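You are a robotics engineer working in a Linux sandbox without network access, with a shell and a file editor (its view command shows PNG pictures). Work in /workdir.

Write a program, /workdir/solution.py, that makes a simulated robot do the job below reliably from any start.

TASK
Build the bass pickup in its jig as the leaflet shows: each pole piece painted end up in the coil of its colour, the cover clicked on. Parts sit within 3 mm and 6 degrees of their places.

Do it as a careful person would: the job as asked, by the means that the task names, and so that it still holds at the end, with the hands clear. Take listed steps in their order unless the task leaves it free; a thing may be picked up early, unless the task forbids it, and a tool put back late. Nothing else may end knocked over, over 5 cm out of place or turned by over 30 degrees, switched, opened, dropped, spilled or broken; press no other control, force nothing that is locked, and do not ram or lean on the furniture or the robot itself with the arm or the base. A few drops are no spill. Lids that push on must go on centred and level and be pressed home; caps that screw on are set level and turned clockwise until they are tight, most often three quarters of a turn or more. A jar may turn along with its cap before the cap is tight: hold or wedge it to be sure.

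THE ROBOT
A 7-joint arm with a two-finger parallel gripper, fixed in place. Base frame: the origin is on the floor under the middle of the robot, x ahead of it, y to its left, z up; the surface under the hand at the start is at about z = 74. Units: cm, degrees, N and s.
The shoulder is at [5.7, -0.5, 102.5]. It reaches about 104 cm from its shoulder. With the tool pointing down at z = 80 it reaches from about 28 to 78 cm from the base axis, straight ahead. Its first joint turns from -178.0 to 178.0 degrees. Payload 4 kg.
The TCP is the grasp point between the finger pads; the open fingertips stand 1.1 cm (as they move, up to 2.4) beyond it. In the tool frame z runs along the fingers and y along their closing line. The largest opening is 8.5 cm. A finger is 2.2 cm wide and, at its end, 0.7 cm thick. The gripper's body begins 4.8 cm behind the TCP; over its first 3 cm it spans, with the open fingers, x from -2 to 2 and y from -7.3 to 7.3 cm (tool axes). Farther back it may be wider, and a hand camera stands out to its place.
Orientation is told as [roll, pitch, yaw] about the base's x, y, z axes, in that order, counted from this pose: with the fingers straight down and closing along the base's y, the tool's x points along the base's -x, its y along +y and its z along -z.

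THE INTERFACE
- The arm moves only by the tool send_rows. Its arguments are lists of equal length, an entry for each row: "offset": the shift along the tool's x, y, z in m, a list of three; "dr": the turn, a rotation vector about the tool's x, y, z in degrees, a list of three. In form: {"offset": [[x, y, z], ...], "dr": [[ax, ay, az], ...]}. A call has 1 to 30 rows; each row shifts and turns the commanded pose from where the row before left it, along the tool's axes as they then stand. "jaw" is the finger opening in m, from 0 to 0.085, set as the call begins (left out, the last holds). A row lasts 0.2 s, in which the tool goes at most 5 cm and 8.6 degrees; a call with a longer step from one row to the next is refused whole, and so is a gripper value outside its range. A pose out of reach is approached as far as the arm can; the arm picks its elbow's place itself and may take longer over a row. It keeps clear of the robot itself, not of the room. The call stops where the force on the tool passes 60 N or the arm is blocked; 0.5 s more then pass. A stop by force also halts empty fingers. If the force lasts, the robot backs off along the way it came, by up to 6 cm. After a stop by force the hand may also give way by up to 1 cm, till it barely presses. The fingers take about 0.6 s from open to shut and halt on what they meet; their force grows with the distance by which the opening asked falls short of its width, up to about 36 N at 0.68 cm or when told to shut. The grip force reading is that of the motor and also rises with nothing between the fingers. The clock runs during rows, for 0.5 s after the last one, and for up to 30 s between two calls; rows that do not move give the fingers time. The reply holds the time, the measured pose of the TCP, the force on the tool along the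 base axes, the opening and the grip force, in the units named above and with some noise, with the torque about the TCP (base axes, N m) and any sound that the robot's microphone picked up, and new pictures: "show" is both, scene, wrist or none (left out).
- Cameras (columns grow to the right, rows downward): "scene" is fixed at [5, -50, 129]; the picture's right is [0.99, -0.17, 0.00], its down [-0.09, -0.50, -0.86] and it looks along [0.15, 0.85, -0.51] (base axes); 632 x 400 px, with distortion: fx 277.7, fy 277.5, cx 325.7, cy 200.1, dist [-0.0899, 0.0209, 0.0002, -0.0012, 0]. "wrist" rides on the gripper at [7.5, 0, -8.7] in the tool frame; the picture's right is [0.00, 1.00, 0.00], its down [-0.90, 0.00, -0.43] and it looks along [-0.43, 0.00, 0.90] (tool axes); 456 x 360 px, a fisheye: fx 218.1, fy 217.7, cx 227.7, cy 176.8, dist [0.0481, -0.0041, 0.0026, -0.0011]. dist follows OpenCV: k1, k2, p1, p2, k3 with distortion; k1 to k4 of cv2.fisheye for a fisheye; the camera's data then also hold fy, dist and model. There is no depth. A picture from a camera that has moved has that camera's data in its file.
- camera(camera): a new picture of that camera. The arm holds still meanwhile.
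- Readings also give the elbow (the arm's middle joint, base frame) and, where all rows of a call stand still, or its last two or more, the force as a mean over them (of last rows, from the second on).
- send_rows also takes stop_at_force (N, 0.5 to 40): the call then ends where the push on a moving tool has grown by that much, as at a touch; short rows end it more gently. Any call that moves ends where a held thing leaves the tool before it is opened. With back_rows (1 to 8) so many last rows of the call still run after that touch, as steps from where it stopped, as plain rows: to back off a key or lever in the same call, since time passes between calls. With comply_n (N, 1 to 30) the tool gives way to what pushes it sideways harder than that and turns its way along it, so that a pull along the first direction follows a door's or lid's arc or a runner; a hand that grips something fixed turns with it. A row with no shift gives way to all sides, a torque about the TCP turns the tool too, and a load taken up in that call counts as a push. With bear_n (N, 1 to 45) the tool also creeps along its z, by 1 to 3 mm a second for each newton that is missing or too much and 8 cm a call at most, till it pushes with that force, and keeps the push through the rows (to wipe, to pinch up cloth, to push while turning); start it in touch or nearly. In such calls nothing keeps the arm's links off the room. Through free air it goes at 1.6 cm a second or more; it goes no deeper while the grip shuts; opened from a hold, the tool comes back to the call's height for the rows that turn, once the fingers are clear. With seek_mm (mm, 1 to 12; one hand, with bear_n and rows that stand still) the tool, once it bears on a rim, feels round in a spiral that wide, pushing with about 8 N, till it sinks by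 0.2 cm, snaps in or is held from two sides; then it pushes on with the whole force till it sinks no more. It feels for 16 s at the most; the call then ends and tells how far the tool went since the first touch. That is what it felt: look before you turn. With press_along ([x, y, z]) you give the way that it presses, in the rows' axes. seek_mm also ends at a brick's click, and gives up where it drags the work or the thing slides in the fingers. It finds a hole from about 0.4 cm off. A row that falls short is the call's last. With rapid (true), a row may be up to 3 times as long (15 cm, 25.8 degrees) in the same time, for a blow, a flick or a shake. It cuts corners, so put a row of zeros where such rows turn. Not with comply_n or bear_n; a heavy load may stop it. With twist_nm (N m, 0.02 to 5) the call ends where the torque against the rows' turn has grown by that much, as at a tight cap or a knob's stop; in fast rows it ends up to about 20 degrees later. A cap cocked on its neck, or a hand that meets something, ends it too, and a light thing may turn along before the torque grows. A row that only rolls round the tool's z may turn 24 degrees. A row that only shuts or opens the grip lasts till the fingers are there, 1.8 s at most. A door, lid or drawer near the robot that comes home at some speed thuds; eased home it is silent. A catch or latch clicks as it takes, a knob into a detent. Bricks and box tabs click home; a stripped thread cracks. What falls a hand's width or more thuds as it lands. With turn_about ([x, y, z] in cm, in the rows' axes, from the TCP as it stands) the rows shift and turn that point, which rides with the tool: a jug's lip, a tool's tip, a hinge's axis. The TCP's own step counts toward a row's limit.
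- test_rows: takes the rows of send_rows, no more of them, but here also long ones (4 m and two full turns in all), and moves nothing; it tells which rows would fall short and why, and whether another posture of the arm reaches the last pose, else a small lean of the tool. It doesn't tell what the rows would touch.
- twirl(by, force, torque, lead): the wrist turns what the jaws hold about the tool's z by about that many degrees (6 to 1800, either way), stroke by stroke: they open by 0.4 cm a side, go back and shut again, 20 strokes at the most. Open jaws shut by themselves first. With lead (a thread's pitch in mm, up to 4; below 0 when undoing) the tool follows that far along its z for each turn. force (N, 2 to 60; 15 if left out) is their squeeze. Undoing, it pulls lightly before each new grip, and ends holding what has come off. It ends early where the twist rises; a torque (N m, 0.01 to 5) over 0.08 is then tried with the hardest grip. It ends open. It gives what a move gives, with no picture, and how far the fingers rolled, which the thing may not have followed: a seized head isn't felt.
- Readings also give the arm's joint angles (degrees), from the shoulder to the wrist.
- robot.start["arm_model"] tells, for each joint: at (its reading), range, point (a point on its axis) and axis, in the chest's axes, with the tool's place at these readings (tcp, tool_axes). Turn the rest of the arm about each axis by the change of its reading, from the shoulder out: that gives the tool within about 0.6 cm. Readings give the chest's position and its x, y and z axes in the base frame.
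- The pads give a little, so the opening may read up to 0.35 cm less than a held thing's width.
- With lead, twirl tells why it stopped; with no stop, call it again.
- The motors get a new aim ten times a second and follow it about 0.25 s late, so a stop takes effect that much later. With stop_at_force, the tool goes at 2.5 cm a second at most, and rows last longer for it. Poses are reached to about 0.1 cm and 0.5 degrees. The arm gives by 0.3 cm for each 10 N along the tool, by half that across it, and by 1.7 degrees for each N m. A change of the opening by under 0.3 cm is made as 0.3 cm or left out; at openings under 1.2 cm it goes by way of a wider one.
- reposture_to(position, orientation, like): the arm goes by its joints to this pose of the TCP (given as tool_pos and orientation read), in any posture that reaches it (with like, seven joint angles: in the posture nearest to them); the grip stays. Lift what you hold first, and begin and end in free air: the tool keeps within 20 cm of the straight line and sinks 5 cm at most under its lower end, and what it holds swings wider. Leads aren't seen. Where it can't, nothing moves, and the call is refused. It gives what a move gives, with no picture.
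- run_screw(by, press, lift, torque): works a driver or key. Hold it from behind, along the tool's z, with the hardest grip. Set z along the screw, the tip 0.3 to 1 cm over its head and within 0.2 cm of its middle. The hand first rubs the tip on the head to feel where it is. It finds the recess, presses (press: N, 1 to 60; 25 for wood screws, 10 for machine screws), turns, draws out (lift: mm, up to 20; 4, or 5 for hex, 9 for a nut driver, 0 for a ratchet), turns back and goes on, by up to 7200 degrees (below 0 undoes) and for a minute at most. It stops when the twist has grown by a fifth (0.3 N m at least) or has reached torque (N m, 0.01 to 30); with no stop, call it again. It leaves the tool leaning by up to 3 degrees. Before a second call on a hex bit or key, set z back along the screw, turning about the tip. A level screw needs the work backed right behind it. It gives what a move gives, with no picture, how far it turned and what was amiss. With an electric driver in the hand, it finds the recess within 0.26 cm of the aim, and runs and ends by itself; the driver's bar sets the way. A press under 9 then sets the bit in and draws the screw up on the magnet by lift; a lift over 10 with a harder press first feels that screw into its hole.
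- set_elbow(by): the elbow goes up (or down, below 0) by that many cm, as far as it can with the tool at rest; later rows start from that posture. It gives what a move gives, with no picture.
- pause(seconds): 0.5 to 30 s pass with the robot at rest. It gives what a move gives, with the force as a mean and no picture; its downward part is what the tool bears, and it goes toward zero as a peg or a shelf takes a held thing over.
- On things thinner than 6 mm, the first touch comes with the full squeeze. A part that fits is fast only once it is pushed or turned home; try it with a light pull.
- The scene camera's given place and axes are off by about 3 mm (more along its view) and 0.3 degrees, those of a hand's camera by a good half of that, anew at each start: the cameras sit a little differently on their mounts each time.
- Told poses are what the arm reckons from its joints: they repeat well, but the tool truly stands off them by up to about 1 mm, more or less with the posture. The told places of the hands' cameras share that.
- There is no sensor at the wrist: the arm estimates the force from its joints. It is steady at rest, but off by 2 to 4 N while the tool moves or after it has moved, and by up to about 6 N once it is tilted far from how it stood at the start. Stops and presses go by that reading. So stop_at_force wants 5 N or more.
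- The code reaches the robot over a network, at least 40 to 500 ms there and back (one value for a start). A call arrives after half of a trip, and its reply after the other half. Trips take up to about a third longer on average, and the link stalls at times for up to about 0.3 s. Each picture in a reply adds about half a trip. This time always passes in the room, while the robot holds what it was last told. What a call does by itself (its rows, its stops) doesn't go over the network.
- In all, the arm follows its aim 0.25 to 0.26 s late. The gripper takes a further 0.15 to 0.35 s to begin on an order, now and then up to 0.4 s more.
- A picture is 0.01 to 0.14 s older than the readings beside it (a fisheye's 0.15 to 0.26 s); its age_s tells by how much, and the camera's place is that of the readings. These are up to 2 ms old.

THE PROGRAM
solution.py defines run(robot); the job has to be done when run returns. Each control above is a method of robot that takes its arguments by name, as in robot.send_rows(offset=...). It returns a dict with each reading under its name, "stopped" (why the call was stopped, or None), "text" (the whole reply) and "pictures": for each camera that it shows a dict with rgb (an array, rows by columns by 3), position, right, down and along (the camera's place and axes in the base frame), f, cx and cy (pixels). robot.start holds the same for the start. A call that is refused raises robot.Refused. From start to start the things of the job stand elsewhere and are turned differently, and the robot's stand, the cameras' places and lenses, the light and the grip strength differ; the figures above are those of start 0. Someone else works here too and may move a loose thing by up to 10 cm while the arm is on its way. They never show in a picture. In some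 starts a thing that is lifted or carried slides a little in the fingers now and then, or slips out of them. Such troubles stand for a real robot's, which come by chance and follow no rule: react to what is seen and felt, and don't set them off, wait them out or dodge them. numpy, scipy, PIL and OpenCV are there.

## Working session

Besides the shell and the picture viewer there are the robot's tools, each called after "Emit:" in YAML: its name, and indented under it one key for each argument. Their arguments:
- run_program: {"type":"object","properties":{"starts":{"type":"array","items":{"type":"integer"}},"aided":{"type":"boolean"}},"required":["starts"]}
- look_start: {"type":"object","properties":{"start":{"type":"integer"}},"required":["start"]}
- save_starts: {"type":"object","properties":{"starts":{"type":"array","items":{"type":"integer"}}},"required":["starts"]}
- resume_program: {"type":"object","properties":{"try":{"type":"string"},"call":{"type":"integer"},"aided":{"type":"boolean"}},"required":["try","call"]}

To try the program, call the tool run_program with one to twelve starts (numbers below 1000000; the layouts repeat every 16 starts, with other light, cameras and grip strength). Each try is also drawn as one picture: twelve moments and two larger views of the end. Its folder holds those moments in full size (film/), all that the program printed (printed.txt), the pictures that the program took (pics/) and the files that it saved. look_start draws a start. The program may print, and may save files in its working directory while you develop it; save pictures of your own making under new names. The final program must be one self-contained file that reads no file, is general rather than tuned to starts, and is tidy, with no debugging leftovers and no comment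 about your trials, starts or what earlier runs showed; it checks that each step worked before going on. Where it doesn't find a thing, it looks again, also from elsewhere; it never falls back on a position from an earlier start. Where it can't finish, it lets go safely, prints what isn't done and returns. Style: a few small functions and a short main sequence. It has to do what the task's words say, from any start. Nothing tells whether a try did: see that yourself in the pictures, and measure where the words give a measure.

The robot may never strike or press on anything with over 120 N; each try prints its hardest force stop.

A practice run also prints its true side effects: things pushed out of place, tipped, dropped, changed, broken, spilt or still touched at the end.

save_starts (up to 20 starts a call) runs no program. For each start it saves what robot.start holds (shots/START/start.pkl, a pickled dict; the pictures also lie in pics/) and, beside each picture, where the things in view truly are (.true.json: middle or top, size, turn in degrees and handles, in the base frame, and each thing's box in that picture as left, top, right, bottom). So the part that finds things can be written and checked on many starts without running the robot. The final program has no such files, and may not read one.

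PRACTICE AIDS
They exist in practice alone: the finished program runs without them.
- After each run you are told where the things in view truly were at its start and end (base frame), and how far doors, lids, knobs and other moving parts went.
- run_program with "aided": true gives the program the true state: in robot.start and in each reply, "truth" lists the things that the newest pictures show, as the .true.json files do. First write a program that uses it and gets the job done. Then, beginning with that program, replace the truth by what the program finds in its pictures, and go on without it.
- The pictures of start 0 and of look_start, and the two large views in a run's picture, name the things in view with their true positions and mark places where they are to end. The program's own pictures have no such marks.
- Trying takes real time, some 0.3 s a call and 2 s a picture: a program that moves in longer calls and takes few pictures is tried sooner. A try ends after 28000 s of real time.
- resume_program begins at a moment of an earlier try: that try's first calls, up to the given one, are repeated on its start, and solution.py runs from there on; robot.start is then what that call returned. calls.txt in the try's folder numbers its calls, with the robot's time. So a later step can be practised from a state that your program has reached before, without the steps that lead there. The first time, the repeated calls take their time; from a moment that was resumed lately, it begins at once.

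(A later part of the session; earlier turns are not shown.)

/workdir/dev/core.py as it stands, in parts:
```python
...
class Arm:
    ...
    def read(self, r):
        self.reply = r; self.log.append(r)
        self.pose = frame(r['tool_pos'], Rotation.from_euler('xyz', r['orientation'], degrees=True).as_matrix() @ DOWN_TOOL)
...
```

Emit:
run_program:
  starts: [3000,3001,3006,3015]
  aided: true

```text
start 3000: the program ran to its end; ended at 666 s after 268 calls; force stops 0; side effects: none; picture: runs/057_start3000/film.png
truly, at the start (base frame, cm): red pickup coil middle [58.5, -16.5, 75.5], turned -94.0 degrees; blue pickup coil middle [64.5, -17.5, 75.5], turned -86.0 degrees; pickup cover middle [73.8, -15.3, 75.6], turned -83.0 degrees; pole rack middle [66.0, 24.0, 74.7], turned -90.0 degrees; t-shirt middle [64.8, 50.5, 75.1], its own corners (two of the hem, then the upper outer ends) [[80.5, 55.0, 74.9], [80.5, 45.8, 75.0], [70.3, 40.5, 75.0], [70.3, 60.6, 75.0]], the middle of its top edge [83.1, 50.5, 74.2], 29% lying open; pickup base plate middle [66.0, 3.0, 77.2], turned -90.0 degrees; pickup jig middle [66.0, 3.0, 75.6], turned -90.0 degrees
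truly, at the end (base frame, cm): red pickup coil middle [64.9, 3.0, 77.6], turned -90.0 degrees; red tipped pole piece middle [64.9, 5.9, 77.9], turned -96.0 degrees; red tipped pole piece middle [64.9, 3.9, 77.9], turned -89.0 degrees; red tipped pole piece middle [64.9, 2.0, 77.9], turned -90.0 degrees; red tipped pole piece middle [64.9, 0.1, 77.9], turned -90.0 degrees; blue pickup coil middle [67.2, 2.9, 77.6], turned -90.0 degrees; blue tipped pole piece middle [67.2, 5.9, 77.9], turned -89.0 degrees; blue tipped pole piece middle [67.2, 3.9, 77.9], turned -89.0 degrees; blue tipped pole piece middle [67.2, 0.1, 77.9], turned -90.0 degrees; blue tipped pole piece middle [67.1, 2.0, 77.9], turned -90.0 degrees; pickup cover middle [66.0, 3.0, 77.8], turned -90.0 degrees; pickup base plate middle [66.0, 3.0, 77.2], turned -90.0 degrees; pickup jig middle [66.0, 3.0, 75.6], turned -90.0 degrees; pole rack middle [66.0, 24.0, 74.7], turned -90.0 degrees; pickup leaflet middle [91.2, 1.1, 87.3], turned -89.0 degrees; coil board middle [66.0, -17.0, 74.4], turned -90.0 degrees
fail ('measure_rack', 'pole rack') 2
fail ('measure_plate', 'base plate') 3
fail ('measure_coil', 'blue coil') 3
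fail ('measure_loose', 'blue coil') 0
fail ('measure_coil', 'red coil') 2
fail ('measure_loose', 'red coil') 0
fail ('measure_loose', 'cover') 3
seeks 3 sounds [(264, 'snap')] [(265, 'press_cover', 'the held thing left the tool')] cpu 35

start 3001: the program ran to its end; ended at 95 s after 28 calls; force stops 0; side effects: none; picture: runs/057_start3001/film.png
truly, at the start (base frame, cm): red pickup coil middle [54.2, -22.8, 75.5], turned 26.0 degrees; red tipped pole piece middle [58.0, 13.0, 75.8], turned -90.0 degrees; blue pickup coil middle [60.9, -13.7, 75.2], turned -10.0 degrees; blue tipped pole piece middle [58.0, 21.0, 75.8], turned -90.0 degrees; blue tipped pole piece middle [58.0, 17.0, 75.8], turned -90.0 degrees; blue tipped pole piece middle [64.0, 13.0, 75.8], turned -90.0 degrees; pickup cover middle [67.1, -24.9, 75.6], turned -49.0 degrees; pickup base plate middle [61.0, -2.0, 77.2], turned -90.0 degrees; pickup jig middle [61.0, -2.0, 75.6], turned -90.0 degrees; coil board middle [61.0, -22.0, 74.4], turned -90.0 degrees; pickup leaflet middle [85.3, -7.8, 87.3], turned -84.0 degrees; pole rack middle [61.0, 19.0, 74.7], turned -90.0 degrees
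truly, at the end (base frame, cm): red pickup coil middle [54.2, -22.8, 75.5], turned 26.0 degrees; red tipped pole piece middle [58.0, 25.0, 75.8], turned -90.0 degrees; red tipped pole piece middle [58.0, 13.0, 75.8], turned -90.0 degrees; red tipped pole piece middle [64.0, 21.0, 75.8], turned -90.0 degrees; red tipped pole piece middle [64.0, 17.0, 75.8], turned -90.0 degrees; blue pickup coil middle [60.9, -13.7, 75.2], turned -10.0 degrees; blue tipped pole piece middle [58.0, 21.0, 75.8], turned -90.0 degrees; blue tipped pole piece middle [58.0, 17.0, 75.8], turned -90.0 degrees; blue tipped pole piece middle [64.0, 25.0, 75.8], turned -90.0 degrees; blue tipped pole piece middle [64.0, 13.0, 75.8], turned -90.0 degrees; pickup cover middle [67.1, -24.9, 75.6], turned -49.0 degrees; coil board middle [61.0, -22.0, 74.4], turned -90.0 degrees; pickup leaflet middle [85.3, -7.8, 87.3], turned -84.0 degrees; pickup base plate middle [61.0, -2.0, 77.2], turned -90.0 degrees; pickup jig middle [61.0, -2.0, 75.6], turned -90.0 degrees
fail ('measure_rack', 'pole rack') 2
fail ('measure_plate', 'base plate') 3
Not finished: the base plate was not found. The steps from there on are not done.
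seeks 0 sounds [] [] cpu 10

start 3006: the program ran to its end; ended at 506 s after 253 calls; force stops 0; side effects: none; picture: runs/057_start3006/film.png
truly, at the start (base frame, cm): red pickup coil middle [52.9, -26.8, 75.5], turned -91.0 degrees; red tipped pole piece middle [58.0, 20.0, 75.8], turned -90.0 degrees; red tipped pole piece middle [58.0, 8.0, 75.8], turned -90.0 degrees; red tipped pole piece middle [64.0, 16.0, 75.8], turned -90.0 degrees; red tipped pole piece middle [64.0, 12.0, 75.8], turned -90.0 degrees; blue pickup coil middle [59.2, -21.2, 75.5], turned 98.0 degrees; blue tipped pole piece middle [58.0, 16.0, 75.8], turned -90.0 degrees; blue tipped pole piece middle [58.0, 12.0, 75.8], turned -90.0 degrees; blue tipped pole piece middle [64.0, 20.0, 75.8], turned -90.0 degrees; blue tipped pole piece middle [64.0, 8.0, 75.8], turned -90.0 degrees; pickup cover middle [66.8, -29.0, 75.6], turned 1.0 degrees; coil board middle [60.4, -26.9, 74.4], turned -87.0 degrees; pickup base plate middle [61.0, -7.0, 77.2], turned -90.0 degrees; pickup jig middle [61.0, -7.0, 75.6], turned -90.0 degrees; pickup leaflet middle [84.8, -16.8, 87.3], turned -87.0 degrees
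truly, at the end (base frame, cm): red pickup coil middle [59.9, -7.1, 77.6], turned -90.0 degrees; red tipped pole piece middle [59.9, -6.1, 77.9], turned -91.0 degrees; red tipped pole piece middle [59.9, -4.2, 77.9], turned -75.0 degrees; red tipped pole piece middle [59.9, -10.0, 77.9], turned -91.0 degrees; red tipped pole piece middle [59.9, -8.0, 77.9], turned -91.0 degrees; blue pickup coil middle [62.2, -7.1, 77.6], turned 90.0 degrees; blue tipped pole piece middle [62.2, -6.1, 77.9], turned -89.0 degrees; blue tipped pole piece middle [62.2, -4.2, 77.9], turned -89.0 degrees; blue tipped pole piece middle [62.2, -10.0, 77.9], turned -90.0 degrees; blue tipped pole piece middle [62.2, -8.0, 77.9], turned -90.0 degrees; pickup cover middle [61.0, -7.1, 77.8], turned -90.0 degrees; pickup base plate middle [61.0, -7.1, 77.2], turned -90.0 degrees; pickup jig middle [61.0, -7.0, 75.6], turned -90.0 degrees; pole rack middle [61.0, 14.1, 74.7], turned -90.0 degrees; pickup leaflet middle [84.8, -16.8, 87.3], turned -87.0 degrees; coil board middle [60.4, -26.9, 74.4], turned -87.0 degrees
fail ('measure_rack', 'pole rack') 2
fail ('measure_plate', 'base plate') 3
fail ('measure_coil', 'blue coil') 1
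fail ('measure_loose', 'blue coil') 0
fail ('measure_coil', 'red coil') 1
fail ('measure_loose', 'red coil') 0
fail ('measure_loose', 'cover') 2
seeks 2 sounds [(250, 'snap')] [] cpu 31

start 3015: the program ran to its end; ended at 524 s after 244 calls; force stops 0; side effects: none; picture: runs/057_start3015/film.png
truly, at the start (base frame, cm): red pickup coil middle [53.5, -31.5, 75.5], turned -94.0 degrees; red tipped pole piece middle [58.0, 3.0, 75.8], turned -90.0 degrees; blue pickup coil middle [59.5, -32.5, 75.5], turned -86.0 degrees; pickup cover middle [67.0, -32.0, 75.6], turned -95.0 degrees; pole rack middle [61.0, 9.0, 74.7], turned -90.0 degrees; t-shirt middle [59.8, 35.5, 75.1], its own corners (two of the hem, then the upper outer ends) [[75.5, 40.0, 74.9], [75.5, 30.8, 75.0], [65.3, 25.5, 75.0], [65.3, 45.6, 75.0]], the middle of its top edge [78.1, 35.5, 74.2], 29% lying open; pickup base plate middle [61.0, -12.0, 77.2], turned -90.0 degrees; pickup jig middle [61.0, -12.0, 75.6], turned -90.0 degrees
truly, at the end (base frame, cm): red pickup coil middle [59.9, -12.0, 77.6], turned -90.0 degrees; red tipped pole piece middle [59.8, -9.2, 77.9], turned -100.0 degrees; red tipped pole piece middle [59.9, -11.1, 77.9], turned -89.0 degrees; red tipped pole piece middle [59.9, -13.0, 77.9], turned -90.0 degrees; red tipped pole piece middle [59.9, -14.9, 77.9], turned -90.0 degrees; blue pickup coil middle [62.1, -12.0, 77.6], turned -90.0 degrees; blue tipped pole piece middle [62.1, -9.1, 77.9], turned -89.0 degrees; blue tipped pole piece middle [62.2, -11.0, 77.9], turned -90.0 degrees; blue tipped pole piece middle [62.2, -13.0, 77.9], turned -89.0 degrees; blue tipped pole piece middle [62.1, -14.9, 77.9], turned -90.0 degrees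; pickup cover middle [61.0, -12.0, 77.8], turned -90.0 degrees; pickup base plate middle [61.0, -12.0, 77.2], turned -90.0 degrees; pickup jig middle [61.0, -12.0, 75.6], turned -90.0 degrees; pole rack middle [61.0, 9.0, 74.7], turned -90.0 degrees; pickup leaflet middle [84.8, -19.6, 87.3], turned -87.0 degrees; coil board middle [61.0, -32.0, 74.4], turned -90.0 degrees
fail ('measure_rack', 'pole rack') 1
fail ('measure_plate', 'base plate') 1
fail ('measure_coil', 'blue coil') 1
fail ('measure_loose', 'blue coil') 0
fail ('measure_coil', 'red coil') 1
fail ('measure_loose', 'red coil') 0
fail ('measure_loose', 'cover') 3
seeks 1 sounds [(240, 'snap')] [(241, 'press_cover', 'the held thing left the tool')] cpu 25
```

```bash
cd /workdir; cp dev/sol.py solution.py; for s in 3000 3001 3006 3015; do echo == $s; grep 'search base plate\|fit base plate' runs/057_start$s/trace.txt | awk '{printf "%s(%s %s %s) ", $1=="fit"?"FIT":"", $5,$6,$NF} END{print ""}' | sed 's/((/(/g'; done; python - <<'E'
import glob,re,numpy as np
best=[];second=[]
for f in sorted(glob.glob('runs/*/trace.txt')):
    if int(f[5:8])<30: continue
    v=[(float(m[1]),float(m[2]),float(m[3])) for m in re.finditer(r'search base plate -> \(([-\d.]+) ([-\d.]+) .*\) ([-\d.]+)',open(f).read())][:3]
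    if len(v)==3:
        b=max(v,key=lambda t:t[2]); best.append((b[2],f[5:-10]))
        second+= [t[2] for t in v if np.hypot(t[0]-b[0],t[1]-b[1])>3]
print(len(best),sorted(best)[:12]); print('false',sorted(second)[-12:])
E
```

```text
== 3000
(65.83 3.23 0.93) (65.85 2.69 0.92) (73.47 -15.47 0.84) (65.81 3.28 0.93) (65.94 3.05 0.95) (73.31 -15.42 0.82) (72.98 -15.77 0.80) (65.83 3.32 0.93) (65.89 2.92 0.96) (61.87 50.63 0.77) (65.80 2.86 0.93) (65.81 3.27 0.95) (73.77 -15.75 0.81) (65.61 3.07 0.87) FIT(65.94 3.01 1.00) 
== 3001
(61.15 -1.91 0.92) (56.72 45.02 0.82) (61.15 -1.76 0.96) (61.16 -1.98 0.92) (56.63 44.97 0.80) (61.14 -1.91 0.95) (67.08 -25.42 0.73) (61.07 -2.02 0.96) (61.09 -1.97 0.95) (54.50 43.10 0.66) (61.49 -1.93 0.79) (67.18 -24.74 0.79) (67.28 -25.00 0.63) 
== 3006
(61.06 -7.23 0.94) (56.62 40.67 0.79) (61.08 -6.87 0.95) (60.79 -6.79 0.93) (56.74 40.25 0.80) (61.05 -6.93 0.96) (66.31 -29.27 0.86) (61.11 -7.05 0.94) (60.75 -7.03 0.94) (56.78 39.92 0.78) (61.10 -7.12 0.90) (61.15 -6.77 0.94) (66.72 -28.97 0.69) (60.95 -6.97 0.88) FIT(60.97 -6.98 1.00) 
== 3015
(60.95 -11.52 0.94) (56.68 35.11 0.76) (61.05 -11.82 0.95) (60.96 -12.14 0.94) (56.58 35.32 0.73) (60.94 -11.93 0.95) (60.74 -12.13 0.89) FIT(60.96 -11.96 1.00) 
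71 [(0.78, '053_start2005'), (0.78, '056_start2005'), (0.79, '055_start2005'), (0.93, '032_start134'), (0.93, '033_start115'), (0.93, '037_start150'), (0.93, '039_start176'), (0.93, '039_start178'), (0.93, '042_start208'), (0.93, '042_start220'), (0.93, '046_start225'), (0.93, '046_start231')]
false [0.83, 0.83, 0.83, 0.83, 0.83, 0.83, 0.84, 0.84, 0.84, 0.84, 0.84, 0.84]
```

```bash
cd /workdir; cp dev/sol.py dev/sol_v9.py; cp dev/sol.py solution.py; python -m py_compile solution.py; rm -rf __pycache__; diff dev/sol_v8.py solution.py; awk 'length>122' solution.py | wc -l; grep -n 'open(\|truth\|pickle' solution.py
```

```text
28c28
< WINDING = Part('fallen coil', (8.2, 1.4, 2.12), .1, (), COPPER, .2)
---
> WINDING = Part('fallen coil', (8., 1.4, 2.12), .1, (), COPPER, .165)
46c46
< TRIES = 8
---
> TRIES = 10
270a271,279
> def is_found(shots, part, pose, share):
>     """Whether enough of a part's edges agree. A winding's are vague: fewer will do, but it has to show copper."""
>     if part is not WINDING:
>         return share > .6
>     faces = [shot.colours(apply(pose, grid(.4, .1) * part.size)) for shot in shots]
>     copper = [np.median((face @ np.transpose(COPPER)).min(-1) / (face.sum(-1) + .01)) for face in faces]
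>     return share > .45 and min(copper) > .07
> 
> 
505,508c514,518
<     if share > .5:
<         shots = [arm.view(pose[:3, 3] + side * pose[:3, 1] * (1, 1, 0), 180) for side in (-4, 4)]
<         pose, share = best_fit(shots, part, [pose, *guesses], spread)
<     return pose if share > .6 else None
---
>     if share <= .5:
>         return None
>     shots = [arm.view(pose[:3, 3] + side * pose[:3, 1] * (1, 1, 0), 180) for side in (-4, 4)]
>     pose, share = best_fit(shots, part, [pose, *guesses], spread)
>     return pose if is_found(shots, part, pose, share) else None
575c585
<     if part not in (BLUE_COIL, RED_COIL, COVER):
---
>     if part not in (BLUE_COIL, RED_COIL, COVER) or PLATE not in places:
690c700
<     unmoved = share > .6 and norm((now - pose)[:3, 3]) < 1
---
>     unmoved = is_found([shot], part, now, share) and norm((now - pose)[:3, 3]) < 1
0
```

Emit:
run_program:
  starts: [4000,4001,4002,4003,4004,4005,4006,4007]

```text
start 4000: the program ran to its end; ended at 425 s after 212 calls; force stops 0; side effects: none; picture: runs/058_start4000/film.png
truly, at the start (base frame, cm): red pickup coil middle [64.3, -24.6, 75.5], turned -80.0 degrees; red tipped pole piece middle [68.1, 20.1, 75.8], turned -90.0 degrees; red tipped pole piece middle [68.1, 8.1, 75.8], turned -90.0 degrees; red tipped pole piece middle [74.1, 16.1, 75.8], turned -90.0 degrees; red tipped pole piece middle [74.1, 12.1, 75.8], turned -90.0 degrees; blue pickup coil middle [69.5, -27.5, 75.5], turned -86.0 degrees; blue tipped pole piece middle [68.1, 16.1, 75.8], turned -90.0 degrees; blue tipped pole piece middle [68.1, 12.1, 75.8], turned -90.0 degrees; blue tipped pole piece middle [74.1, 20.1, 75.8], turned -90.0 degrees; blue tipped pole piece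 middle [74.1, 8.1, 75.8], turned -90.0 degrees; pickup cover middle [75.5, -23.1, 75.6], turned -84.0 degrees
truly, at the end (base frame, cm): red pickup coil middle [69.9, -7.0, 77.6], turned -90.0 degrees; red tipped pole piece middle [69.9, -4.1, 77.9], turned -89.0 degrees; red tipped pole piece middle [70.0, -6.1, 77.9], turned -90.0 degrees; red tipped pole piece middle [70.0, -9.9, 77.9], turned -89.0 degrees; red tipped pole piece middle [69.9, -8.0, 77.9], turned -89.0 degrees; blue pickup coil middle [72.2, -7.1, 77.6], turned -90.0 degrees; blue tipped pole piece middle [72.2, -4.2, 77.9], turned -89.0 degrees; blue tipped pole piece middle [72.2, -6.1, 77.9], turned -89.0 degrees; blue tipped pole piece middle [72.2, -8.1, 77.9], turned -89.0 degrees; blue tipped pole piece middle [72.2, -9.9, 77.9], turned -89.0 degrees; pickup cover middle [71.0, -7.0, 77.8], turned -90.0 degrees; pickup base plate middle [71.0, -7.0, 77.2], turned -90.0 degrees; pickup jig middle [71.0, -7.0, 75.6], turned -90.0 degrees; pole rack middle [71.1, 14.1, 74.7], turned -90.0 degrees; pickup leaflet middle [96.7, -6.2, 87.3], turned -89.0 degrees; coil board middle [71.0, -27.0, 74.4], turned -90.0 degrees

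start 4001: the program ran to its end; ended at 383 s after 209 calls; force stops 0; side effects: none; picture: runs/058_start4001/film.png
truly, at the start (base frame, cm): red pickup coil middle [60.1, -13.3, 75.1], turned 174.0 degrees; red tipped pole piece middle [63.8, 25.7, 75.8], turned -95.0 degrees; red tipped pole piece middle [62.7, 13.7, 75.8], turned -95.0 degrees; red tipped pole piece middle [69.1, 17.2, 75.8], turned -95.0 degrees; blue pickup coil middle [58.5, -21.3, 75.5], turned 35.0 degrees; blue tipped pole piece middle [63.5, 21.7, 75.8], turned -95.0 degrees; blue tipped pole piece middle [63.1, 17.7, 75.8], turned -95.0 degrees; blue tipped pole piece middle [68.7, 13.2, 75.8], turned -95.0 degrees; pickup cover middle [73.4, -17.7, 75.6], turned -30.0 degrees; pickup base plate middle [66.0, -2.0, 77.2], turned -90.0 degrees; pickup jig middle [66.0, -2.0, 75.6], turned -90.0 degrees; pole rack middle [66.3, 19.4, 74.7], turned -95.0 degrees; coil board middle [66.0, -22.0, 74.4], turned -90.0 degrees
truly, at the end (base frame, cm): red pickup coil middle [64.9, -2.1, 77.6], turned 90.0 degrees; red tipped pole piece middle [65.0, -1.1, 77.9], turned -105.0 degrees; red tipped pole piece middle [65.0, 0.8, 77.9], turned -106.0 degrees; red tipped pole piece middle [64.9, -5.0, 77.9], turned -107.0 degrees; red tipped pole piece middle [64.9, -3.0, 77.9], turned -105.0 degrees; blue pickup coil middle [67.2, -2.1, 77.6], turned -90.0 degrees; blue tipped pole piece middle [67.2, -1.1, 77.9], turned -105.0 degrees; blue tipped pole piece middle [67.2, 0.8, 77.9], turned -106.0 degrees; blue tipped pole piece middle [67.2, -5.0, 77.9], turned -105.0 degrees; blue tipped pole piece middle [67.2, -3.1, 77.9], turned -105.0 degrees; pickup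 cover middle [66.0, -2.0, 77.8], turned -90.0 degrees; pickup base plate middle [66.0, -2.0, 77.2], turned -90.0 degrees; pickup jig middle [66.0, -2.0, 75.6], turned -90.0 degrees; pole rack middle [66.3, 19.4, 74.7], turned -95.0 degrees; pickup leaflet middle [91.2, -4.1, 87.3], turned -93.0 degrees; coil board middle [66.0, -22.0, 74.4], turned -90.0 degrees

start 4002: the program ran to its end; ended at 421 s after 220 calls; force stops 0; side effects: none; picture: runs/058_start4002/film.png
truly, at the start (base frame, cm): red pickup coil middle [54.9, -8.6, 75.1], turned -140.0 degrees; blue pickup coil middle [73.0, -16.9, 75.5], turned 139.0 degrees; pickup cover middle [66.0, -9.3, 75.5], turned 179.0 degrees; pickup base plate middle [66.0, 3.0, 77.2], turned -90.0 degrees; pickup jig middle [66.0, 3.0, 75.6], turned -90.0 degrees; coil board middle [66.0, -17.0, 74.4], turned -90.0 degrees
truly, at the end (base frame, cm): red pickup coil middle [64.8, 3.0, 77.6], turned 90.0 degrees; red tipped pole piece middle [64.8, 5.9, 77.9], turned -86.0 degrees; red tipped pole piece middle [64.8, 4.0, 77.9], turned -89.0 degrees; red tipped pole piece middle [64.8, 2.1, 77.9], turned -89.0 degrees; red tipped pole piece middle [64.8, 0.1, 77.9], turned -91.0 degrees; blue pickup coil middle [67.1, 3.0, 77.6], turned 90.0 degrees; blue tipped pole piece middle [67.1, 5.9, 77.9], turned -85.0 degrees; blue tipped pole piece middle [67.1, 4.0, 77.9], turned -88.0 degrees; blue tipped pole piece middle [67.1, 2.1, 77.9], turned -90.0 degrees; blue tipped pole piece middle [67.1, 0.2, 77.9], turned -90.0 degrees; pickup cover middle [66.0, 3.0, 77.8], turned 90.0 degrees; pickup base plate middle [66.0, 3.0, 77.2], turned -90.0 degrees; pickup jig middle [66.0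, 3.0, 75.6], turned -90.0 degrees; pole rack middle [66.0, 24.0, 74.7], turned -90.0 degrees; pickup leaflet middle [90.8, 4.4, 87.3], turned -95.0 degrees; coil board middle [65.9, -17.0, 74.4], turned -90.0 degrees

start 4003: the program ran to its end; ended at 424 s after 211 calls; force stops 0; side effects: none; picture: runs/058_start4003/film.png
truly, at the start (base frame, cm): red pickup coil middle [57.2, -8.8, 75.5], turned 115.0 degrees; blue pickup coil middle [66.5, -11.3, 75.5], turned -63.0 degrees; pickup cover middle [75.1, -7.4, 75.6], turned 72.0 degrees; pole rack middle [66.3, 29.9, 74.7], turned -94.0 degrees; pickup base plate middle [66.0, 8.0, 77.2], turned -90.0 degrees; pickup jig middle [66.0, 8.0, 75.6], turned -90.0 degrees; t-shirt middle [64.8, 55.5, 75.1], its own corners (two of the hem, then the upper outer ends) [[80.5, 60.0, 74.9], [80.5, 50.8, 75.0], [70.3, 45.5, 75.0], [70.3, 65.6, 75.0]], the middle of its top edge [83.1, 55.5, 74.2], 29% lying open
truly, at the end (base frame, cm): red pickup coil middle [64.9, 8.0, 77.6], turned 90.0 degrees; red tipped pole piece middle [65.0, 9.0, 77.9], turned -102.0 degrees; red tipped pole piece middle [65.0, 10.9, 77.9], turned -100.0 degrees; red tipped pole piece middle [64.9, 5.1, 77.9], turned -103.0 degrees; red tipped pole piece middle [64.9, 7.0, 77.9], turned -103.0 degrees; blue pickup coil middle [67.2, 8.0, 77.6], turned -90.0 degrees; blue tipped pole piece middle [67.2, 9.0, 77.9], turned -101.0 degrees; blue tipped pole piece middle [67.3, 11.0, 77.9], turned -101.0 degrees; blue tipped pole piece middle [67.2, 5.2, 77.9], turned -100.0 degrees; blue tipped pole piece middle [67.2, 7.1, 77.9], turned -100.0 degrees; pickup cover middle [66.0, 8.0, 77.8], turned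 90.0 degrees; pickup base plate middle [66.0, 8.0, 77.2], turned -90.0 degrees; pickup jig middle [66.0, 8.0, 75.6], turned -90.0 degrees; pole rack middle [66.3, 29.9, 74.7], turned -94.0 degrees; pickup leaflet middle [90.6, 10.3, 87.3], turned -88.0 degrees; coil board middle [66.0, -12.0, 74.4], turned -90.0 degrees

start 4004: the program ran to its end; ended at 423 s after 214 calls; force stops 0; side effects: none; picture: runs/058_start4004/film.png
truly, at the start (base frame, cm): red pickup coil middle [58.7, -30.0, 75.5], turned 125.0 degrees; blue pickup coil middle [54.4, -19.8, 75.3], turned -175.0 degrees; pickup cover middle [71.3, -24.2, 75.6], turned 88.0 degrees; pole rack middle [66.0, 14.0, 74.7], turned -90.0 degrees
truly, at the end (base frame, cm): red pickup coil middle [64.8, -6.9, 77.6], turned 90.0 degrees; red tipped pole piece middle [64.8, -6.0, 77.9], turned -90.0 degrees; red tipped pole piece middle [64.9, -4.0, 77.9], turned -90.0 degrees; red tipped pole piece middle [64.8, -7.9, 77.9], turned -91.0 degrees; red tipped pole piece middle [64.9, -9.8, 77.9], turned -91.0 degrees; blue pickup coil middle [67.1, -6.9, 77.6], turned 90.0 degrees; blue tipped pole piece middle [67.1, -6.0, 77.9], turned -90.0 degrees; blue tipped pole piece middle [67.1, -4.0, 77.9], turned -90.0 degrees; blue tipped pole piece middle [67.1, -9.8, 77.9], turned -90.0 degrees; blue tipped pole piece middle [67.1, -7.9, 77.9], turned -90.0 degrees; pickup cover middle [65.9, -7.0, 77.8], turned 90.0 degrees; pickup base plate middle [65.9, -7.0, 77.2], turned -90.0 degrees; pickup jig middle [66.0, -7.0, 75.6], turned -90.0 degrees; pole rack middle [66.0, 14.0, 74.7], turned -90.0 degrees; pickup leaflet middle [89.6, -15.2, 87.3], turned -92.0 degrees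; coil board middle [66.0, -27.0, 74.4], turned -90.0 degrees

start 4005: the program ran to its end; ended at 419 s after 208 calls; force stops 0; side effects: none; picture: runs/058_start4005/film.png
truly, at the start (base frame, cm): red pickup coil middle [63.5, -16.5, 75.5], turned -94.0 degrees; red tipped pole piece middle [69.1, 31.1, 75.8], turned -96.0 degrees; red tipped pole piece middle [67.9, 19.1, 75.8], turned -96.0 degrees; red tipped pole piece middle [74.3, 22.5, 75.8], turned -96.0 degrees; blue pickup coil middle [69.5, -17.5, 75.5], turned -86.0 degrees; blue tipped pole piece middle [68.7, 27.1, 75.8], turned -96.0 degrees; blue tipped pole piece middle [68.3, 23.1, 75.8], turned -96.0 degrees; blue tipped pole piece middle [75.1, 30.5, 75.8], turned -96.0 degrees; pickup cover middle [77.0, -17.0, 75.6], turned -95.0 degrees; pickup base plate middle [71.0, 3.0, 77.2], turned -90.0 degrees; pickup jig middle [71.0, 3.0, 75.6], turned -90.0 degrees; coil board middle [71.0, -17.0, 74.4], turned -90.0 degrees
truly, at the end (base frame, cm): red tipped pole piece middle [69.9, 3.9, 77.9], turned -107.0 degrees; red tipped pole piece middle [69.9, 5.9, 77.9], turned -106.0 degrees; red tipped pole piece middle [70.0, 0.1, 77.9], turned -107.0 degrees; red tipped pole piece middle [69.9, 2.0, 77.9], turned -103.0 degrees; blue pickup coil middle [72.2, 3.0, 77.6], turned -91.0 degrees; blue tipped pole piece middle [72.2, 3.9, 77.9], turned -104.0 degrees; blue tipped pole piece middle [72.2, 5.8, 77.9], turned -108.0 degrees; blue tipped pole piece middle [72.2, 0.0, 77.9], turned -103.0 degrees; blue tipped pole piece middle [72.2, 2.0, 77.9], turned -108.0 degrees; pickup cover middle [71.1, 3.0, 77.8], turned -90.0 degrees; pickup base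 plate middle [71.1, 3.0, 77.2], turned -90.0 degrees; pickup jig middle [71.0, 3.0, 75.6], turned -90.0 degrees; pole rack middle [71.5, 24.7, 74.7], turned -96.0 degrees; pickup leaflet middle [94.7, 0.3, 87.3], turned -87.0 degrees; coil board middle [71.0, -17.0, 74.4], turned -90.0 degrees

start 4006: the program ran to its end; ended at 493 s after 240 calls; force stops 0; side effects: none; picture: runs/058_start4006/film.png
truly, at the start (base frame, cm): red pickup coil middle [63.5, -31.5, 75.5], turned -94.0 degrees; red tipped pole piece middle [68.0, 15.0, 75.8], turned -90.0 degrees; red tipped pole piece middle [68.0, 3.0, 75.8], turned -90.0 degrees; red tipped pole piece middle [74.0, 11.0, 75.8], turned -90.0 degrees; red tipped pole piece middle [74.0, 7.0, 75.8], turned -90.0 degrees; blue pickup coil middle [69.5, -32.5, 75.5], turned -86.0 degrees; blue tipped pole piece middle [68.0, 11.0, 75.8], turned -90.0 degrees; blue tipped pole piece middle [68.0, 7.0, 75.8], turned -90.0 degrees; blue tipped pole piece middle [74.0, 15.0, 75.8], turned -90.0 degrees; blue tipped pole piece middle [74.0, 3.0, 75.8], turned -90.0 degrees; pickup cover middle [77.4, -35.1, 75.6], turned 60.0 degrees; coil board middle [71.0, -32.0, 74.4], turned -90.0 degrees; pickup base plate middle [71.0, -12.0, 77.2], turned -90.0 degrees; pickup jig middle [71.0, -12.0, 75.6], turned -90.0 degrees
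truly, at the end (base frame, cm): red pickup coil middle [69.9, -12.0, 77.6], turned -90.0 degrees; red tipped pole piece middle [69.9, -11.0, 77.9], turned -90.0 degrees; red tipped pole piece middle [69.9, -9.1, 77.9], turned -90.0 degrees; red tipped pole piece middle [69.9, -12.9, 77.9], turned -89.0 degrees; red tipped pole piece middle [69.9, -14.8, 77.9], turned -90.0 degrees; blue pickup coil middle [72.2, -11.9, 77.6], turned -91.0 degrees; blue tipped pole piece middle [72.2, -11.0, 77.9], turned -90.0 degrees; blue tipped pole piece middle [72.2, -9.1, 77.9], turned -90.0 degrees; blue tipped pole piece middle [72.1, -14.9, 77.9], turned -90.0 degrees; blue tipped pole piece middle [72.2, -12.9, 77.9], turned -89.0 degrees; pickup cover middle [71.0, -12.0, 77.8], turned -90.0 degrees; pickup base plate middle [71.0, -12.0, 77.2], turned -90.0 degrees; pickup jig middle [71.0, -12.0, 75.6], turned -90.0 degrees; pole rack middle [71.0, 9.0, 74.7], turned -90.0 degrees; pickup leaflet middle [93.5, -10.2, 87.3], turned -90.0 degrees; coil board middle [71.0, -32.0, 74.4], turned -90.0 degrees

start 4007: the program ran to its end; ended at 397 s after 213 calls; force stops 0; side effects: none; picture: runs/058_start4007/film.png
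truly, at the start (base frame, cm): red pickup coil middle [53.5, -31.5, 75.5], turned -94.0 degrees; blue pickup coil middle [59.5, -32.5, 75.5], turned -86.0 degrees; pickup cover middle [67.0, -32.0, 75.6], turned -95.0 degrees; t-shirt middle [59.8, 35.5, 75.1], its own corners (two of the hem, then the upper outer ends) [[75.5, 40.0, 74.9], [75.5, 30.8, 75.0], [65.3, 25.5, 75.0], [65.3, 45.6, 75.0]], the middle of its top edge [78.1, 35.5, 74.2], 29% lying open
truly, at the end (base frame, cm): red pickup coil middle [59.9, -12.1, 77.6], turned -90.0 degrees; red tipped pole piece middle [59.9, -9.2, 77.9], turned -90.0 degrees; red tipped pole piece middle [59.9, -11.1, 77.9], turned -90.0 degrees; red tipped pole piece middle [59.9, -15.0, 77.9], turned -90.0 degrees; red tipped pole piece middle [59.9, -13.1, 77.9], turned -90.0 degrees; blue pickup coil middle [62.2, -12.1, 77.6], turned -90.0 degrees; blue tipped pole piece middle [62.2, -11.1, 77.9], turned -90.0 degrees; blue tipped pole piece middle [62.2, -9.2, 77.9], turned -90.0 degrees; blue tipped pole piece middle [62.2, -15.0, 77.9], turned -91.0 degrees; blue tipped pole piece middle [62.2, -13.0, 77.9], turned -90.0 degrees; pickup cover middle [61.0, -12.1, 77.8], turned -90.0 degrees; pickup base plate middle [61.0, -12.1, 77.2], turned -90.0 degrees; pickup jig middle [61.0, -12.0, 75.6], turned -90.0 degrees; pole rack middle [61.0, 9.0, 74.7], turned -90.0 degrees; pickup leaflet middle [84.8, -19.6, 87.3], turned -87.0 degrees; coil board middle [61.0, -32.0, 74.4], turned -90.0 degrees
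```

Emit:
run_program:
  starts: [4008,4009,4010,4011,4012,4013,4014,4015]

```text
start 4008: the program ran to its end; ended at 410 s after 212 calls; force stops 0; side effects: none; picture: runs/059_start4008/film.png
truly, at the start (base frame, cm): red pickup coil middle [58.5, -16.5, 75.5], turned -94.0 degrees; blue pickup coil middle [64.5, -17.5, 75.5], turned -86.0 degrees; pickup cover middle [73.8, -15.3, 75.6], turned -83.0 degrees; pole rack middle [66.0, 24.0, 74.7], turned -90.0 degrees
truly, at the end (base frame, cm): red pickup coil middle [64.9, 3.0, 77.6], turned -90.0 degrees; red tipped pole piece middle [64.9, 4.0, 77.9], turned -90.0 degrees; red tipped pole piece middle [65.0, 5.9, 77.9], turned -89.0 degrees; red tipped pole piece middle [64.9, 0.1, 77.9], turned -90.0 degrees; red tipped pole piece middle [64.9, 2.0, 77.9], turned -90.0 degrees; blue pickup coil middle [67.2, 2.9, 77.6], turned -91.0 degrees; blue tipped pole piece middle [67.2, 3.9, 77.9], turned -75.0 degrees; blue tipped pole piece middle [67.2, 5.8, 77.9], turned -89.0 degrees; blue tipped pole piece middle [67.2, 0.0, 77.9], turned -89.0 degrees; blue tipped pole piece middle [67.2, 2.0, 77.9], turned -88.0 degrees; pickup cover middle [66.0, 3.0, 77.8], turned -90.0 degrees; pickup base plate middle [66.0, 3.0, 77.2], turned -90.0 degrees; pickup jig middle [66.0, 3.0, 75.6], turned -90.0 degrees; pole rack middle [66.0, 24.0, 74.7], turned -90.0 degrees; pickup leaflet middle [91.2, 1.1, 87.3], turned -89.0 degrees; coil board middle [66.0, -17.0, 74.4], turned -90.0 degrees

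start 4009: the program ran to its end; ended at 499 s after 234 calls; force stops 0; side effects: none; picture: runs/059_start4009/film.png
truly, at the start (base frame, cm): red pickup coil middle [54.2, -22.8, 75.5], turned 26.0 degrees; red tipped pole piece middle [58.0, 25.0, 75.8], turned -90.0 degrees; red tipped pole piece middle [58.0, 13.0, 75.8], turned -90.0 degrees; red tipped pole piece middle [64.0, 21.0, 75.8], turned -90.0 degrees; red tipped pole piece middle [64.0, 17.0, 75.8], turned -90.0 degrees; blue pickup coil middle [60.9, -13.7, 75.2], turned -10.0 degrees; blue tipped pole piece middle [58.0, 21.0, 75.8], turned -90.0 degrees; blue tipped pole piece middle [58.0, 17.0, 75.8], turned -90.0 degrees; blue tipped pole piece middle [64.0, 25.0, 75.8], turned -90.0 degrees; blue tipped pole piece middle [64.0, 13.0, 75.8], turned -90.0 degrees; pickup cover middle [67.1, -24.9, 75.6], turned -49.0 degrees; coil board middle [61.0, -22.0, 74.4], turned -90.0 degrees; pickup base plate middle [61.0, -2.0, 77.2], turned -90.0 degrees; pickup jig middle [61.0, -2.0, 75.6], turned -90.0 degrees; pickup leaflet middle [85.3, -7.9, 87.3], turned -84.0 degrees
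truly, at the end (base frame, cm): red pickup coil middle [59.9, -2.1, 77.6], turned -90.0 degrees; red tipped pole piece middle [59.9, -1.1, 77.9], turned -89.0 degrees; red tipped pole piece middle [59.9, 0.8, 77.9], turned -90.0 degrees; red tipped pole piece middle [59.9, -5.0, 77.9], turned -90.0 degrees; red tipped pole piece middle [59.9, -3.0, 77.9], turned -90.0 degrees; blue pickup coil middle [62.1, -2.1, 77.6], turned -90.0 degrees; blue tipped pole piece middle [62.2, -1.1, 77.9], turned -90.0 degrees; blue tipped pole piece middle [62.2, 0.8, 77.9], turned -90.0 degrees; blue tipped pole piece middle [62.1, -5.0, 77.9], turned -90.0 degrees; blue tipped pole piece middle [62.1, -3.1, 77.9], turned -90.0 degrees; pickup cover middle [61.0, -2.0, 77.8], turned -90.0 degrees; pickup base plate middle [61.0, -2.0, 77.2], turned -90.0 degrees; pickup jig middle [61.0, -2.0, 75.6], turned -90.0 degrees; pole rack middle [61.0, 19.0, 74.7], turned -90.0 degrees; pickup leaflet middle [85.3, -7.9, 87.3], turned -84.0 degrees; coil board middle [60.9, -22.5, 74.4], turned -89.0 degrees

start 4010: the program ran to its end; ended at 464 s after 214 calls; force stops 0; side effects: none; picture: runs/059_start4010/film.png
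truly, at the start (base frame, cm): red pickup coil middle [54.7, -15.0, 75.4], turned -161.0 degrees; red tipped pole piece middle [63.0, 25.0, 75.8], turned -90.0 degrees; red tipped pole piece middle [63.0, 13.0, 75.8], turned -90.0 degrees; red tipped pole piece middle [69.0, 21.0, 75.8], turned -90.0 degrees; red tipped pole piece middle [69.0, 17.0, 75.8], turned -90.0 degrees; blue pickup coil middle [66.4, -13.6, 75.2], turned 160.0 degrees; blue tipped pole piece middle [63.0, 21.0, 75.8], turned -90.0 degrees; blue tipped pole piece middle [63.0, 17.0, 75.8], turned -90.0 degrees; blue tipped pole piece middle [69.0, 25.0, 75.8], turned -90.0 degrees; blue tipped pole piece middle [69.0, 13.0, 75.8], turned -90.0 degrees; pickup cover middle [73.7, -25.1, 75.6], turned -87.0 degrees; coil board middle [66.0, -22.0, 74.4], turned -90.0 degrees; pickup base plate middle [66.0, -2.0, 77.2], turned -90.0 degrees; pickup jig middle [66.0, -2.0, 75.6], turned -90.0 degrees
truly, at the end (base frame, cm): red pickup coil middle [64.9, -2.0, 77.6], turned 90.0 degrees; red tipped pole piece middle [64.9, -1.0, 77.9], turned -91.0 degrees; red tipped pole piece middle [64.9, 0.9, 77.9], turned -90.0 degrees; red tipped pole piece middle [64.9, -4.9, 77.9], turned -90.0 degrees; red tipped pole piece middle [64.9, -3.0, 77.9], turned -89.0 degrees; blue pickup coil middle [67.1, -2.0, 77.6], turned 90.0 degrees; blue tipped pole piece middle [67.2, -1.0, 77.9], turned -90.0 degrees; blue tipped pole piece middle [67.2, 0.9, 77.9], turned -92.0 degrees; blue tipped pole piece middle [67.1, -4.9, 77.9], turned -91.0 degrees; blue tipped pole piece middle [67.2, -3.0, 77.9], turned -90.0 degrees; pickup cover middle [66.0, -2.0, 77.8], turned -90.0 degrees; pickup base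 plate middle [66.0, -2.0, 77.2], turned -90.0 degrees; pickup jig middle [66.0, -2.0, 75.6], turned -90.0 degrees; pole rack middle [66.0, 19.0, 74.7], turned -90.0 degrees; pickup leaflet middle [90.7, -4.0, 87.3], turned -85.0 degrees; coil board middle [66.0, -22.0, 74.4], turned -90.0 degrees

start 4011: the program ran to its end; ended at 486 s after 206 calls; force stops 0; side effects: none; picture: runs/059_start4011/film.png
truly, at the start (base frame, cm): red pickup coil middle [53.5, -26.5, 75.5], turned -94.0 degrees; red tipped pole piece middle [58.1, 20.7, 75.8], turned -93.0 degrees; red tipped pole piece middle [57.5, 8.7, 75.8], turned -93.0 degrees; red tipped pole piece middle [63.9, 16.3, 75.8], turned -93.0 degrees; red tipped pole piece middle [63.7, 12.4, 75.8], turned -93.0 degrees; blue pickup coil middle [58.3, -20.5, 75.5], turned -101.0 degrees; blue tipped pole piece middle [57.9, 16.7, 75.8], turned -93.0 degrees; blue tipped pole piece middle [57.7, 12.7, 75.8], turned -93.0 degrees; blue tipped pole piece middle [64.1, 20.3, 75.8], turned -93.0 degrees; blue tipped pole piece middle [63.5, 8.4, 75.8], turned -93.0 degrees; pickup cover middle [66.6, -22.4, 75.6], turned -123.0 degrees; pickup base plate middle [61.0, -7.0, 77.2], turned -90.0 degrees; pickup jig middle [61.0, -7.0, 75.6], turned -90.0 degrees; pole rack middle [60.8, 14.5, 74.7], turned -93.0 degrees; coil board middle [61.0, -27.0, 74.4], turned -90.0 degrees; pickup leaflet middle [84.4, -15.0, 87.3], turned -89.0 degrees
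truly, at the end (base frame, cm): red pickup coil middle [59.9, -6.9, 77.6], turned -90.0 degrees; red tipped pole piece middle [59.9, -6.0, 77.9], turned -98.0 degrees; red tipped pole piece middle [59.9, -4.1, 77.9], turned -98.0 degrees; red tipped pole piece middle [60.0, -9.8, 77.9], turned -99.0 degrees; red tipped pole piece middle [59.9, -7.9, 77.9], turned -98.0 degrees; blue pickup coil middle [62.2, -7.0, 77.6], turned -89.0 degrees; blue tipped pole piece middle [62.1, -6.0, 77.9], turned -98.0 degrees; blue tipped pole piece middle [62.1, -4.1, 77.9], turned -99.0 degrees; blue tipped pole piece middle [62.2, -9.9, 77.9], turned -99.0 degrees; blue tipped pole piece middle [62.2, -7.9, 77.9], turned -98.0 degrees; pickup cover middle [61.0, -7.0, 77.8], turned 90.0 degrees; pickup base plate middle [61.0, -7.0, 77.2], turned -90.0 degrees; pickup jig middle [61.0, -7.0, 75.6], turned -90.0 degrees; pole rack middle [60.8, 14.5, 74.7], turned -93.0 degrees; pickup leaflet middle [84.4, -15.0, 87.3], turned -89.0 degrees; coil board middle [61.0, -27.0, 74.4], turned -90.0 degrees

start 4012: the program ran to its end; ended at 467 s after 227 calls; force stops 0; side effects: none; picture: runs/059_start4012/film.png
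truly, at the start (base frame, cm): red pickup coil middle [63.5, -26.5, 75.5], turned -94.0 degrees; blue pickup coil middle [69.5, -27.5, 75.5], turned -86.0 degrees; pickup cover middle [79.8, -25.2, 75.6], turned 95.0 degrees; pole rack middle [71.0, 14.0, 74.7], turned -90.0 degrees; pickup base plate middle [71.0, -7.0, 77.2], turned -90.0 degrees; pickup jig middle [71.0, -7.0, 75.6], turned -90.0 degrees
truly, at the end (base frame, cm): red pickup coil middle [69.8, -7.0, 77.6], turned -90.0 degrees; red tipped pole piece middle [69.8, -4.1, 77.9], turned -90.0 degrees; red tipped pole piece middle [69.8, -6.0, 77.9], turned -90.0 degrees; red tipped pole piece middle [69.9, -8.0, 77.9], turned -93.0 degrees; red tipped pole piece middle [69.8, -9.9, 77.9], turned -90.0 degrees; blue pickup coil middle [72.1, -7.0, 77.6], turned -90.0 degrees; blue tipped pole piece middle [72.1, -4.1, 77.9], turned -91.0 degrees; blue tipped pole piece middle [72.1, -6.1, 77.9], turned -90.0 degrees; blue tipped pole piece middle [72.1, -8.0, 77.9], turned -89.0 degrees; blue tipped pole piece middle [72.1, -9.9, 77.9], turned -89.0 degrees; pickup cover middle [71.0, -7.0, 77.8], turned 89.0 degrees; pickup base plate middle [71.0, -7.0, 77.2], turned -90.0 degrees; pickup jig middle [71.0, -7.0, 75.6], turned -90.0 degrees; pole rack middle [71.0, 14.0, 74.7], turned -90.0 degrees; pickup leaflet middle [96.0, -9.5, 87.3], turned -90.0 degrees; coil board middle [71.0, -27.0, 74.4], turned -90.0 degrees

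start 4013: the program ran to its end; ended at 612 s after 323 calls; force stops 0; side effects: none; picture: runs/059_start4013/film.png
truly, at the start (base frame, cm): red pickup coil middle [54.9, -10.4, 75.4], turned -158.0 degrees; red tipped pole piece middle [63.2, 30.7, 75.8], turned -92.0 degrees; red tipped pole piece middle [62.8, 18.7, 75.8], turned -92.0 degrees; red tipped pole piece middle [69.1, 26.5, 75.8], turned -92.0 degrees; red tipped pole piece middle [68.9, 22.5, 75.8], turned -92.0 degrees; blue pickup coil middle [64.5, -17.5, 75.5], turned -86.0 degrees; blue tipped pole piece middle [63.1, 26.7, 75.8], turned -92.0 degrees; blue tipped pole piece middle [62.9, 22.7, 75.8], turned -92.0 degrees; blue tipped pole piece middle [69.2, 30.5, 75.8], turned -92.0 degrees; blue tipped pole piece middle [68.8, 18.5, 75.8], turned -92.0 degrees; pickup cover middle [73.9, -14.8, 75.6], turned -124.0 degrees; pickup base plate middle [66.0, 3.0, 77.2], turned -90.0 degrees; pickup jig middle [66.0, 3.0, 75.6], turned -90.0 degrees; pole rack middle [66.0, 24.6, 74.7], turned -92.0 degrees; pickup leaflet middle [90.3, 8.8, 87.3], turned -91.0 degrees
truly, at the end (base frame, cm): red pickup coil middle [64.8, 3.0, 77.6], turned 91.0 degrees; red tipped pole piece middle [64.9, 3.9, 77.9], turned -98.0 degrees; red tipped pole piece middle [64.8, 5.9, 77.9], turned -96.0 degrees; red tipped pole piece middle [64.9, 0.1, 77.9], turned -15.0 degrees; red tipped pole piece middle [64.9, 2.1, 77.9], turned -103.0 degrees; blue pickup coil middle [67.1, 3.0, 77.6], turned -90.0 degrees; blue tipped pole piece middle [67.1, 3.9, 77.9], turned -95.0 degrees; blue tipped pole piece middle [67.1, 5.9, 77.9], turned -95.0 degrees; blue tipped pole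 piece middle [67.1, 0.1, 77.9], turned -96.0 degrees; blue tipped pole piece middle [67.1, 2.0, 77.9], turned -97.0 degrees; pickup cover middle [66.0, 3.0, 77.8], turned 90.0 degrees; pickup base plate middle [66.0, 3.0, 77.2], turned -90.0 degrees; pickup jig middle [66.0, 3.0, 75.6], turned -90.0 degrees; pole rack middle [65.9, 24.6, 74.7], turned -92.0 degrees; pickup leaflet middle [90.3, 8.8, 87.3], turned -91.0 degrees; coil board middle [66.0, -17.0, 74.4], turned -90.0 degrees

start 4014: the program ran to its end; ended at 438 s after 205 calls; force stops 0; side effects: none; picture: runs/059_start4014/film.png
truly, at the start (base frame, cm): red pickup coil middle [52.9, -26.8, 75.5], turned -91.0 degrees; red tipped pole piece middle [58.0, 20.0, 75.8], turned -90.0 degrees; blue pickup coil middle [59.2, -21.2, 75.5], turned 98.0 degrees; blue tipped pole piece middle [58.0, 16.0, 75.8], turned -90.0 degrees; pickup cover middle [66.8, -29.0, 75.6], turned 1.0 degrees; coil board middle [60.4, -26.9, 74.4], turned -87.0 degrees; pickup base plate middle [61.0, -7.0, 77.2], turned -90.0 degrees; pickup jig middle [61.0, -7.0, 75.6], turned -90.0 degrees
truly, at the end (base frame, cm): red pickup coil middle [59.9, -7.0, 77.6], turned -89.0 degrees; red tipped pole piece middle [59.9, -4.1, 77.9], turned -90.0 degrees; red tipped pole piece middle [59.9, -6.1, 77.9], turned -89.0 degrees; red tipped pole piece middle [59.9, -8.0, 77.9], turned -90.0 degrees; red tipped pole piece middle [60.0, -9.9, 77.9], turned -90.0 degrees; blue pickup coil middle [62.2, -7.0, 77.6], turned 90.0 degrees; blue tipped pole piece middle [62.2, -6.1, 77.9], turned -90.0 degrees; blue tipped pole piece middle [62.2, -4.1, 77.9], turned -90.0 degrees; blue tipped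 pole piece middle [62.2, -9.9, 77.9], turned -91.0 degrees; blue tipped pole piece middle [62.2, -8.0, 77.9], turned -90.0 degrees; pickup cover middle [61.0, -7.0, 77.8], turned -88.0 degrees; pickup base plate middle [61.0, -7.0, 77.2], turned -90.0 degrees; pickup jig middle [61.0, -7.0, 75.6], turned -90.0 degrees; pole rack middle [61.0, 14.0, 74.7], turned -90.0 degrees; pickup leaflet middle [84.8, -16.8, 87.3], turned -87.0 degrees; coil board middle [60.4, -26.9, 74.4], turned -87.0 degrees

start 4015: the program ran to its end; ended at 391 s after 203 calls; force stops 0; side effects: none; picture: runs/059_start4015/film.png
truly, at the start (base frame, cm): red pickup coil middle [52.2, -15.6, 75.5], turned 82.0 degrees; red tipped pole piece middle [58.0, 35.0, 75.8], turned -90.0 degrees; red tipped pole piece middle [58.0, 23.0, 75.8], turned -90.0 degrees; red tipped pole piece middle [64.0, 31.0, 75.8], turned -90.0 degrees; red tipped pole piece middle [64.0, 27.0, 75.8], turned -90.0 degrees; blue pickup coil middle [59.5, -12.5, 75.5], turned -86.0 degrees; blue tipped pole piece middle [58.0, 31.0, 75.8], turned -90.0 degrees; blue tipped pole piece middle [58.0, 27.0, 75.8], turned -90.0 degrees; blue tipped pole piece middle [64.0, 35.0, 75.8], turned -90.0 degrees; blue tipped pole piece middle [64.0, 23.0, 75.8], turned -90.0 degrees; pickup cover middle [69.6, -12.9, 75.6], turned 98.0 degrees; coil board middle [61.0, -12.0, 74.4], turned -90.0 degrees
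truly, at the end (base frame, cm): red pickup coil middle [59.9, 8.0, 77.6], turned 90.0 degrees; red tipped pole piece middle [59.9, 8.9, 77.9], turned -89.0 degrees; red tipped pole piece middle [60.0, 10.9, 77.9], turned -89.0 degrees; red tipped pole piece middle [59.9, 7.0, 77.9], turned -89.0 degrees; red tipped pole piece middle [59.9, 5.1, 77.9], turned -90.0 degrees; blue pickup coil middle [62.2, 7.9, 77.6], turned -90.0 degrees; blue tipped pole piece middle [62.2, 8.9, 77.9], turned -90.0 degrees; blue tipped pole piece middle [62.2, 10.9, 77.9], turned -90.0 degrees; blue tipped pole piece middle [62.2, 5.1, 77.9], turned -91.0 degrees; blue tipped pole piece middle [62.1, 7.0, 77.9], turned -90.0 degrees; pickup cover middle [61.0, 8.0, 77.8], turned 90.0 degrees; pickup base plate middle [61.0, 8.0, 77.2], turned -90.0 degrees; pickup jig middle [61.0, 8.0, 75.6], turned -90.0 degrees; pole rack middle [61.0, 29.0, 74.7], turned -90.0 degrees; pickup leaflet middle [85.5, 5.1, 87.3], turned -93.0 degrees; coil board middle [61.0, -12.0, 74.4], turned -90.0 degrees
```

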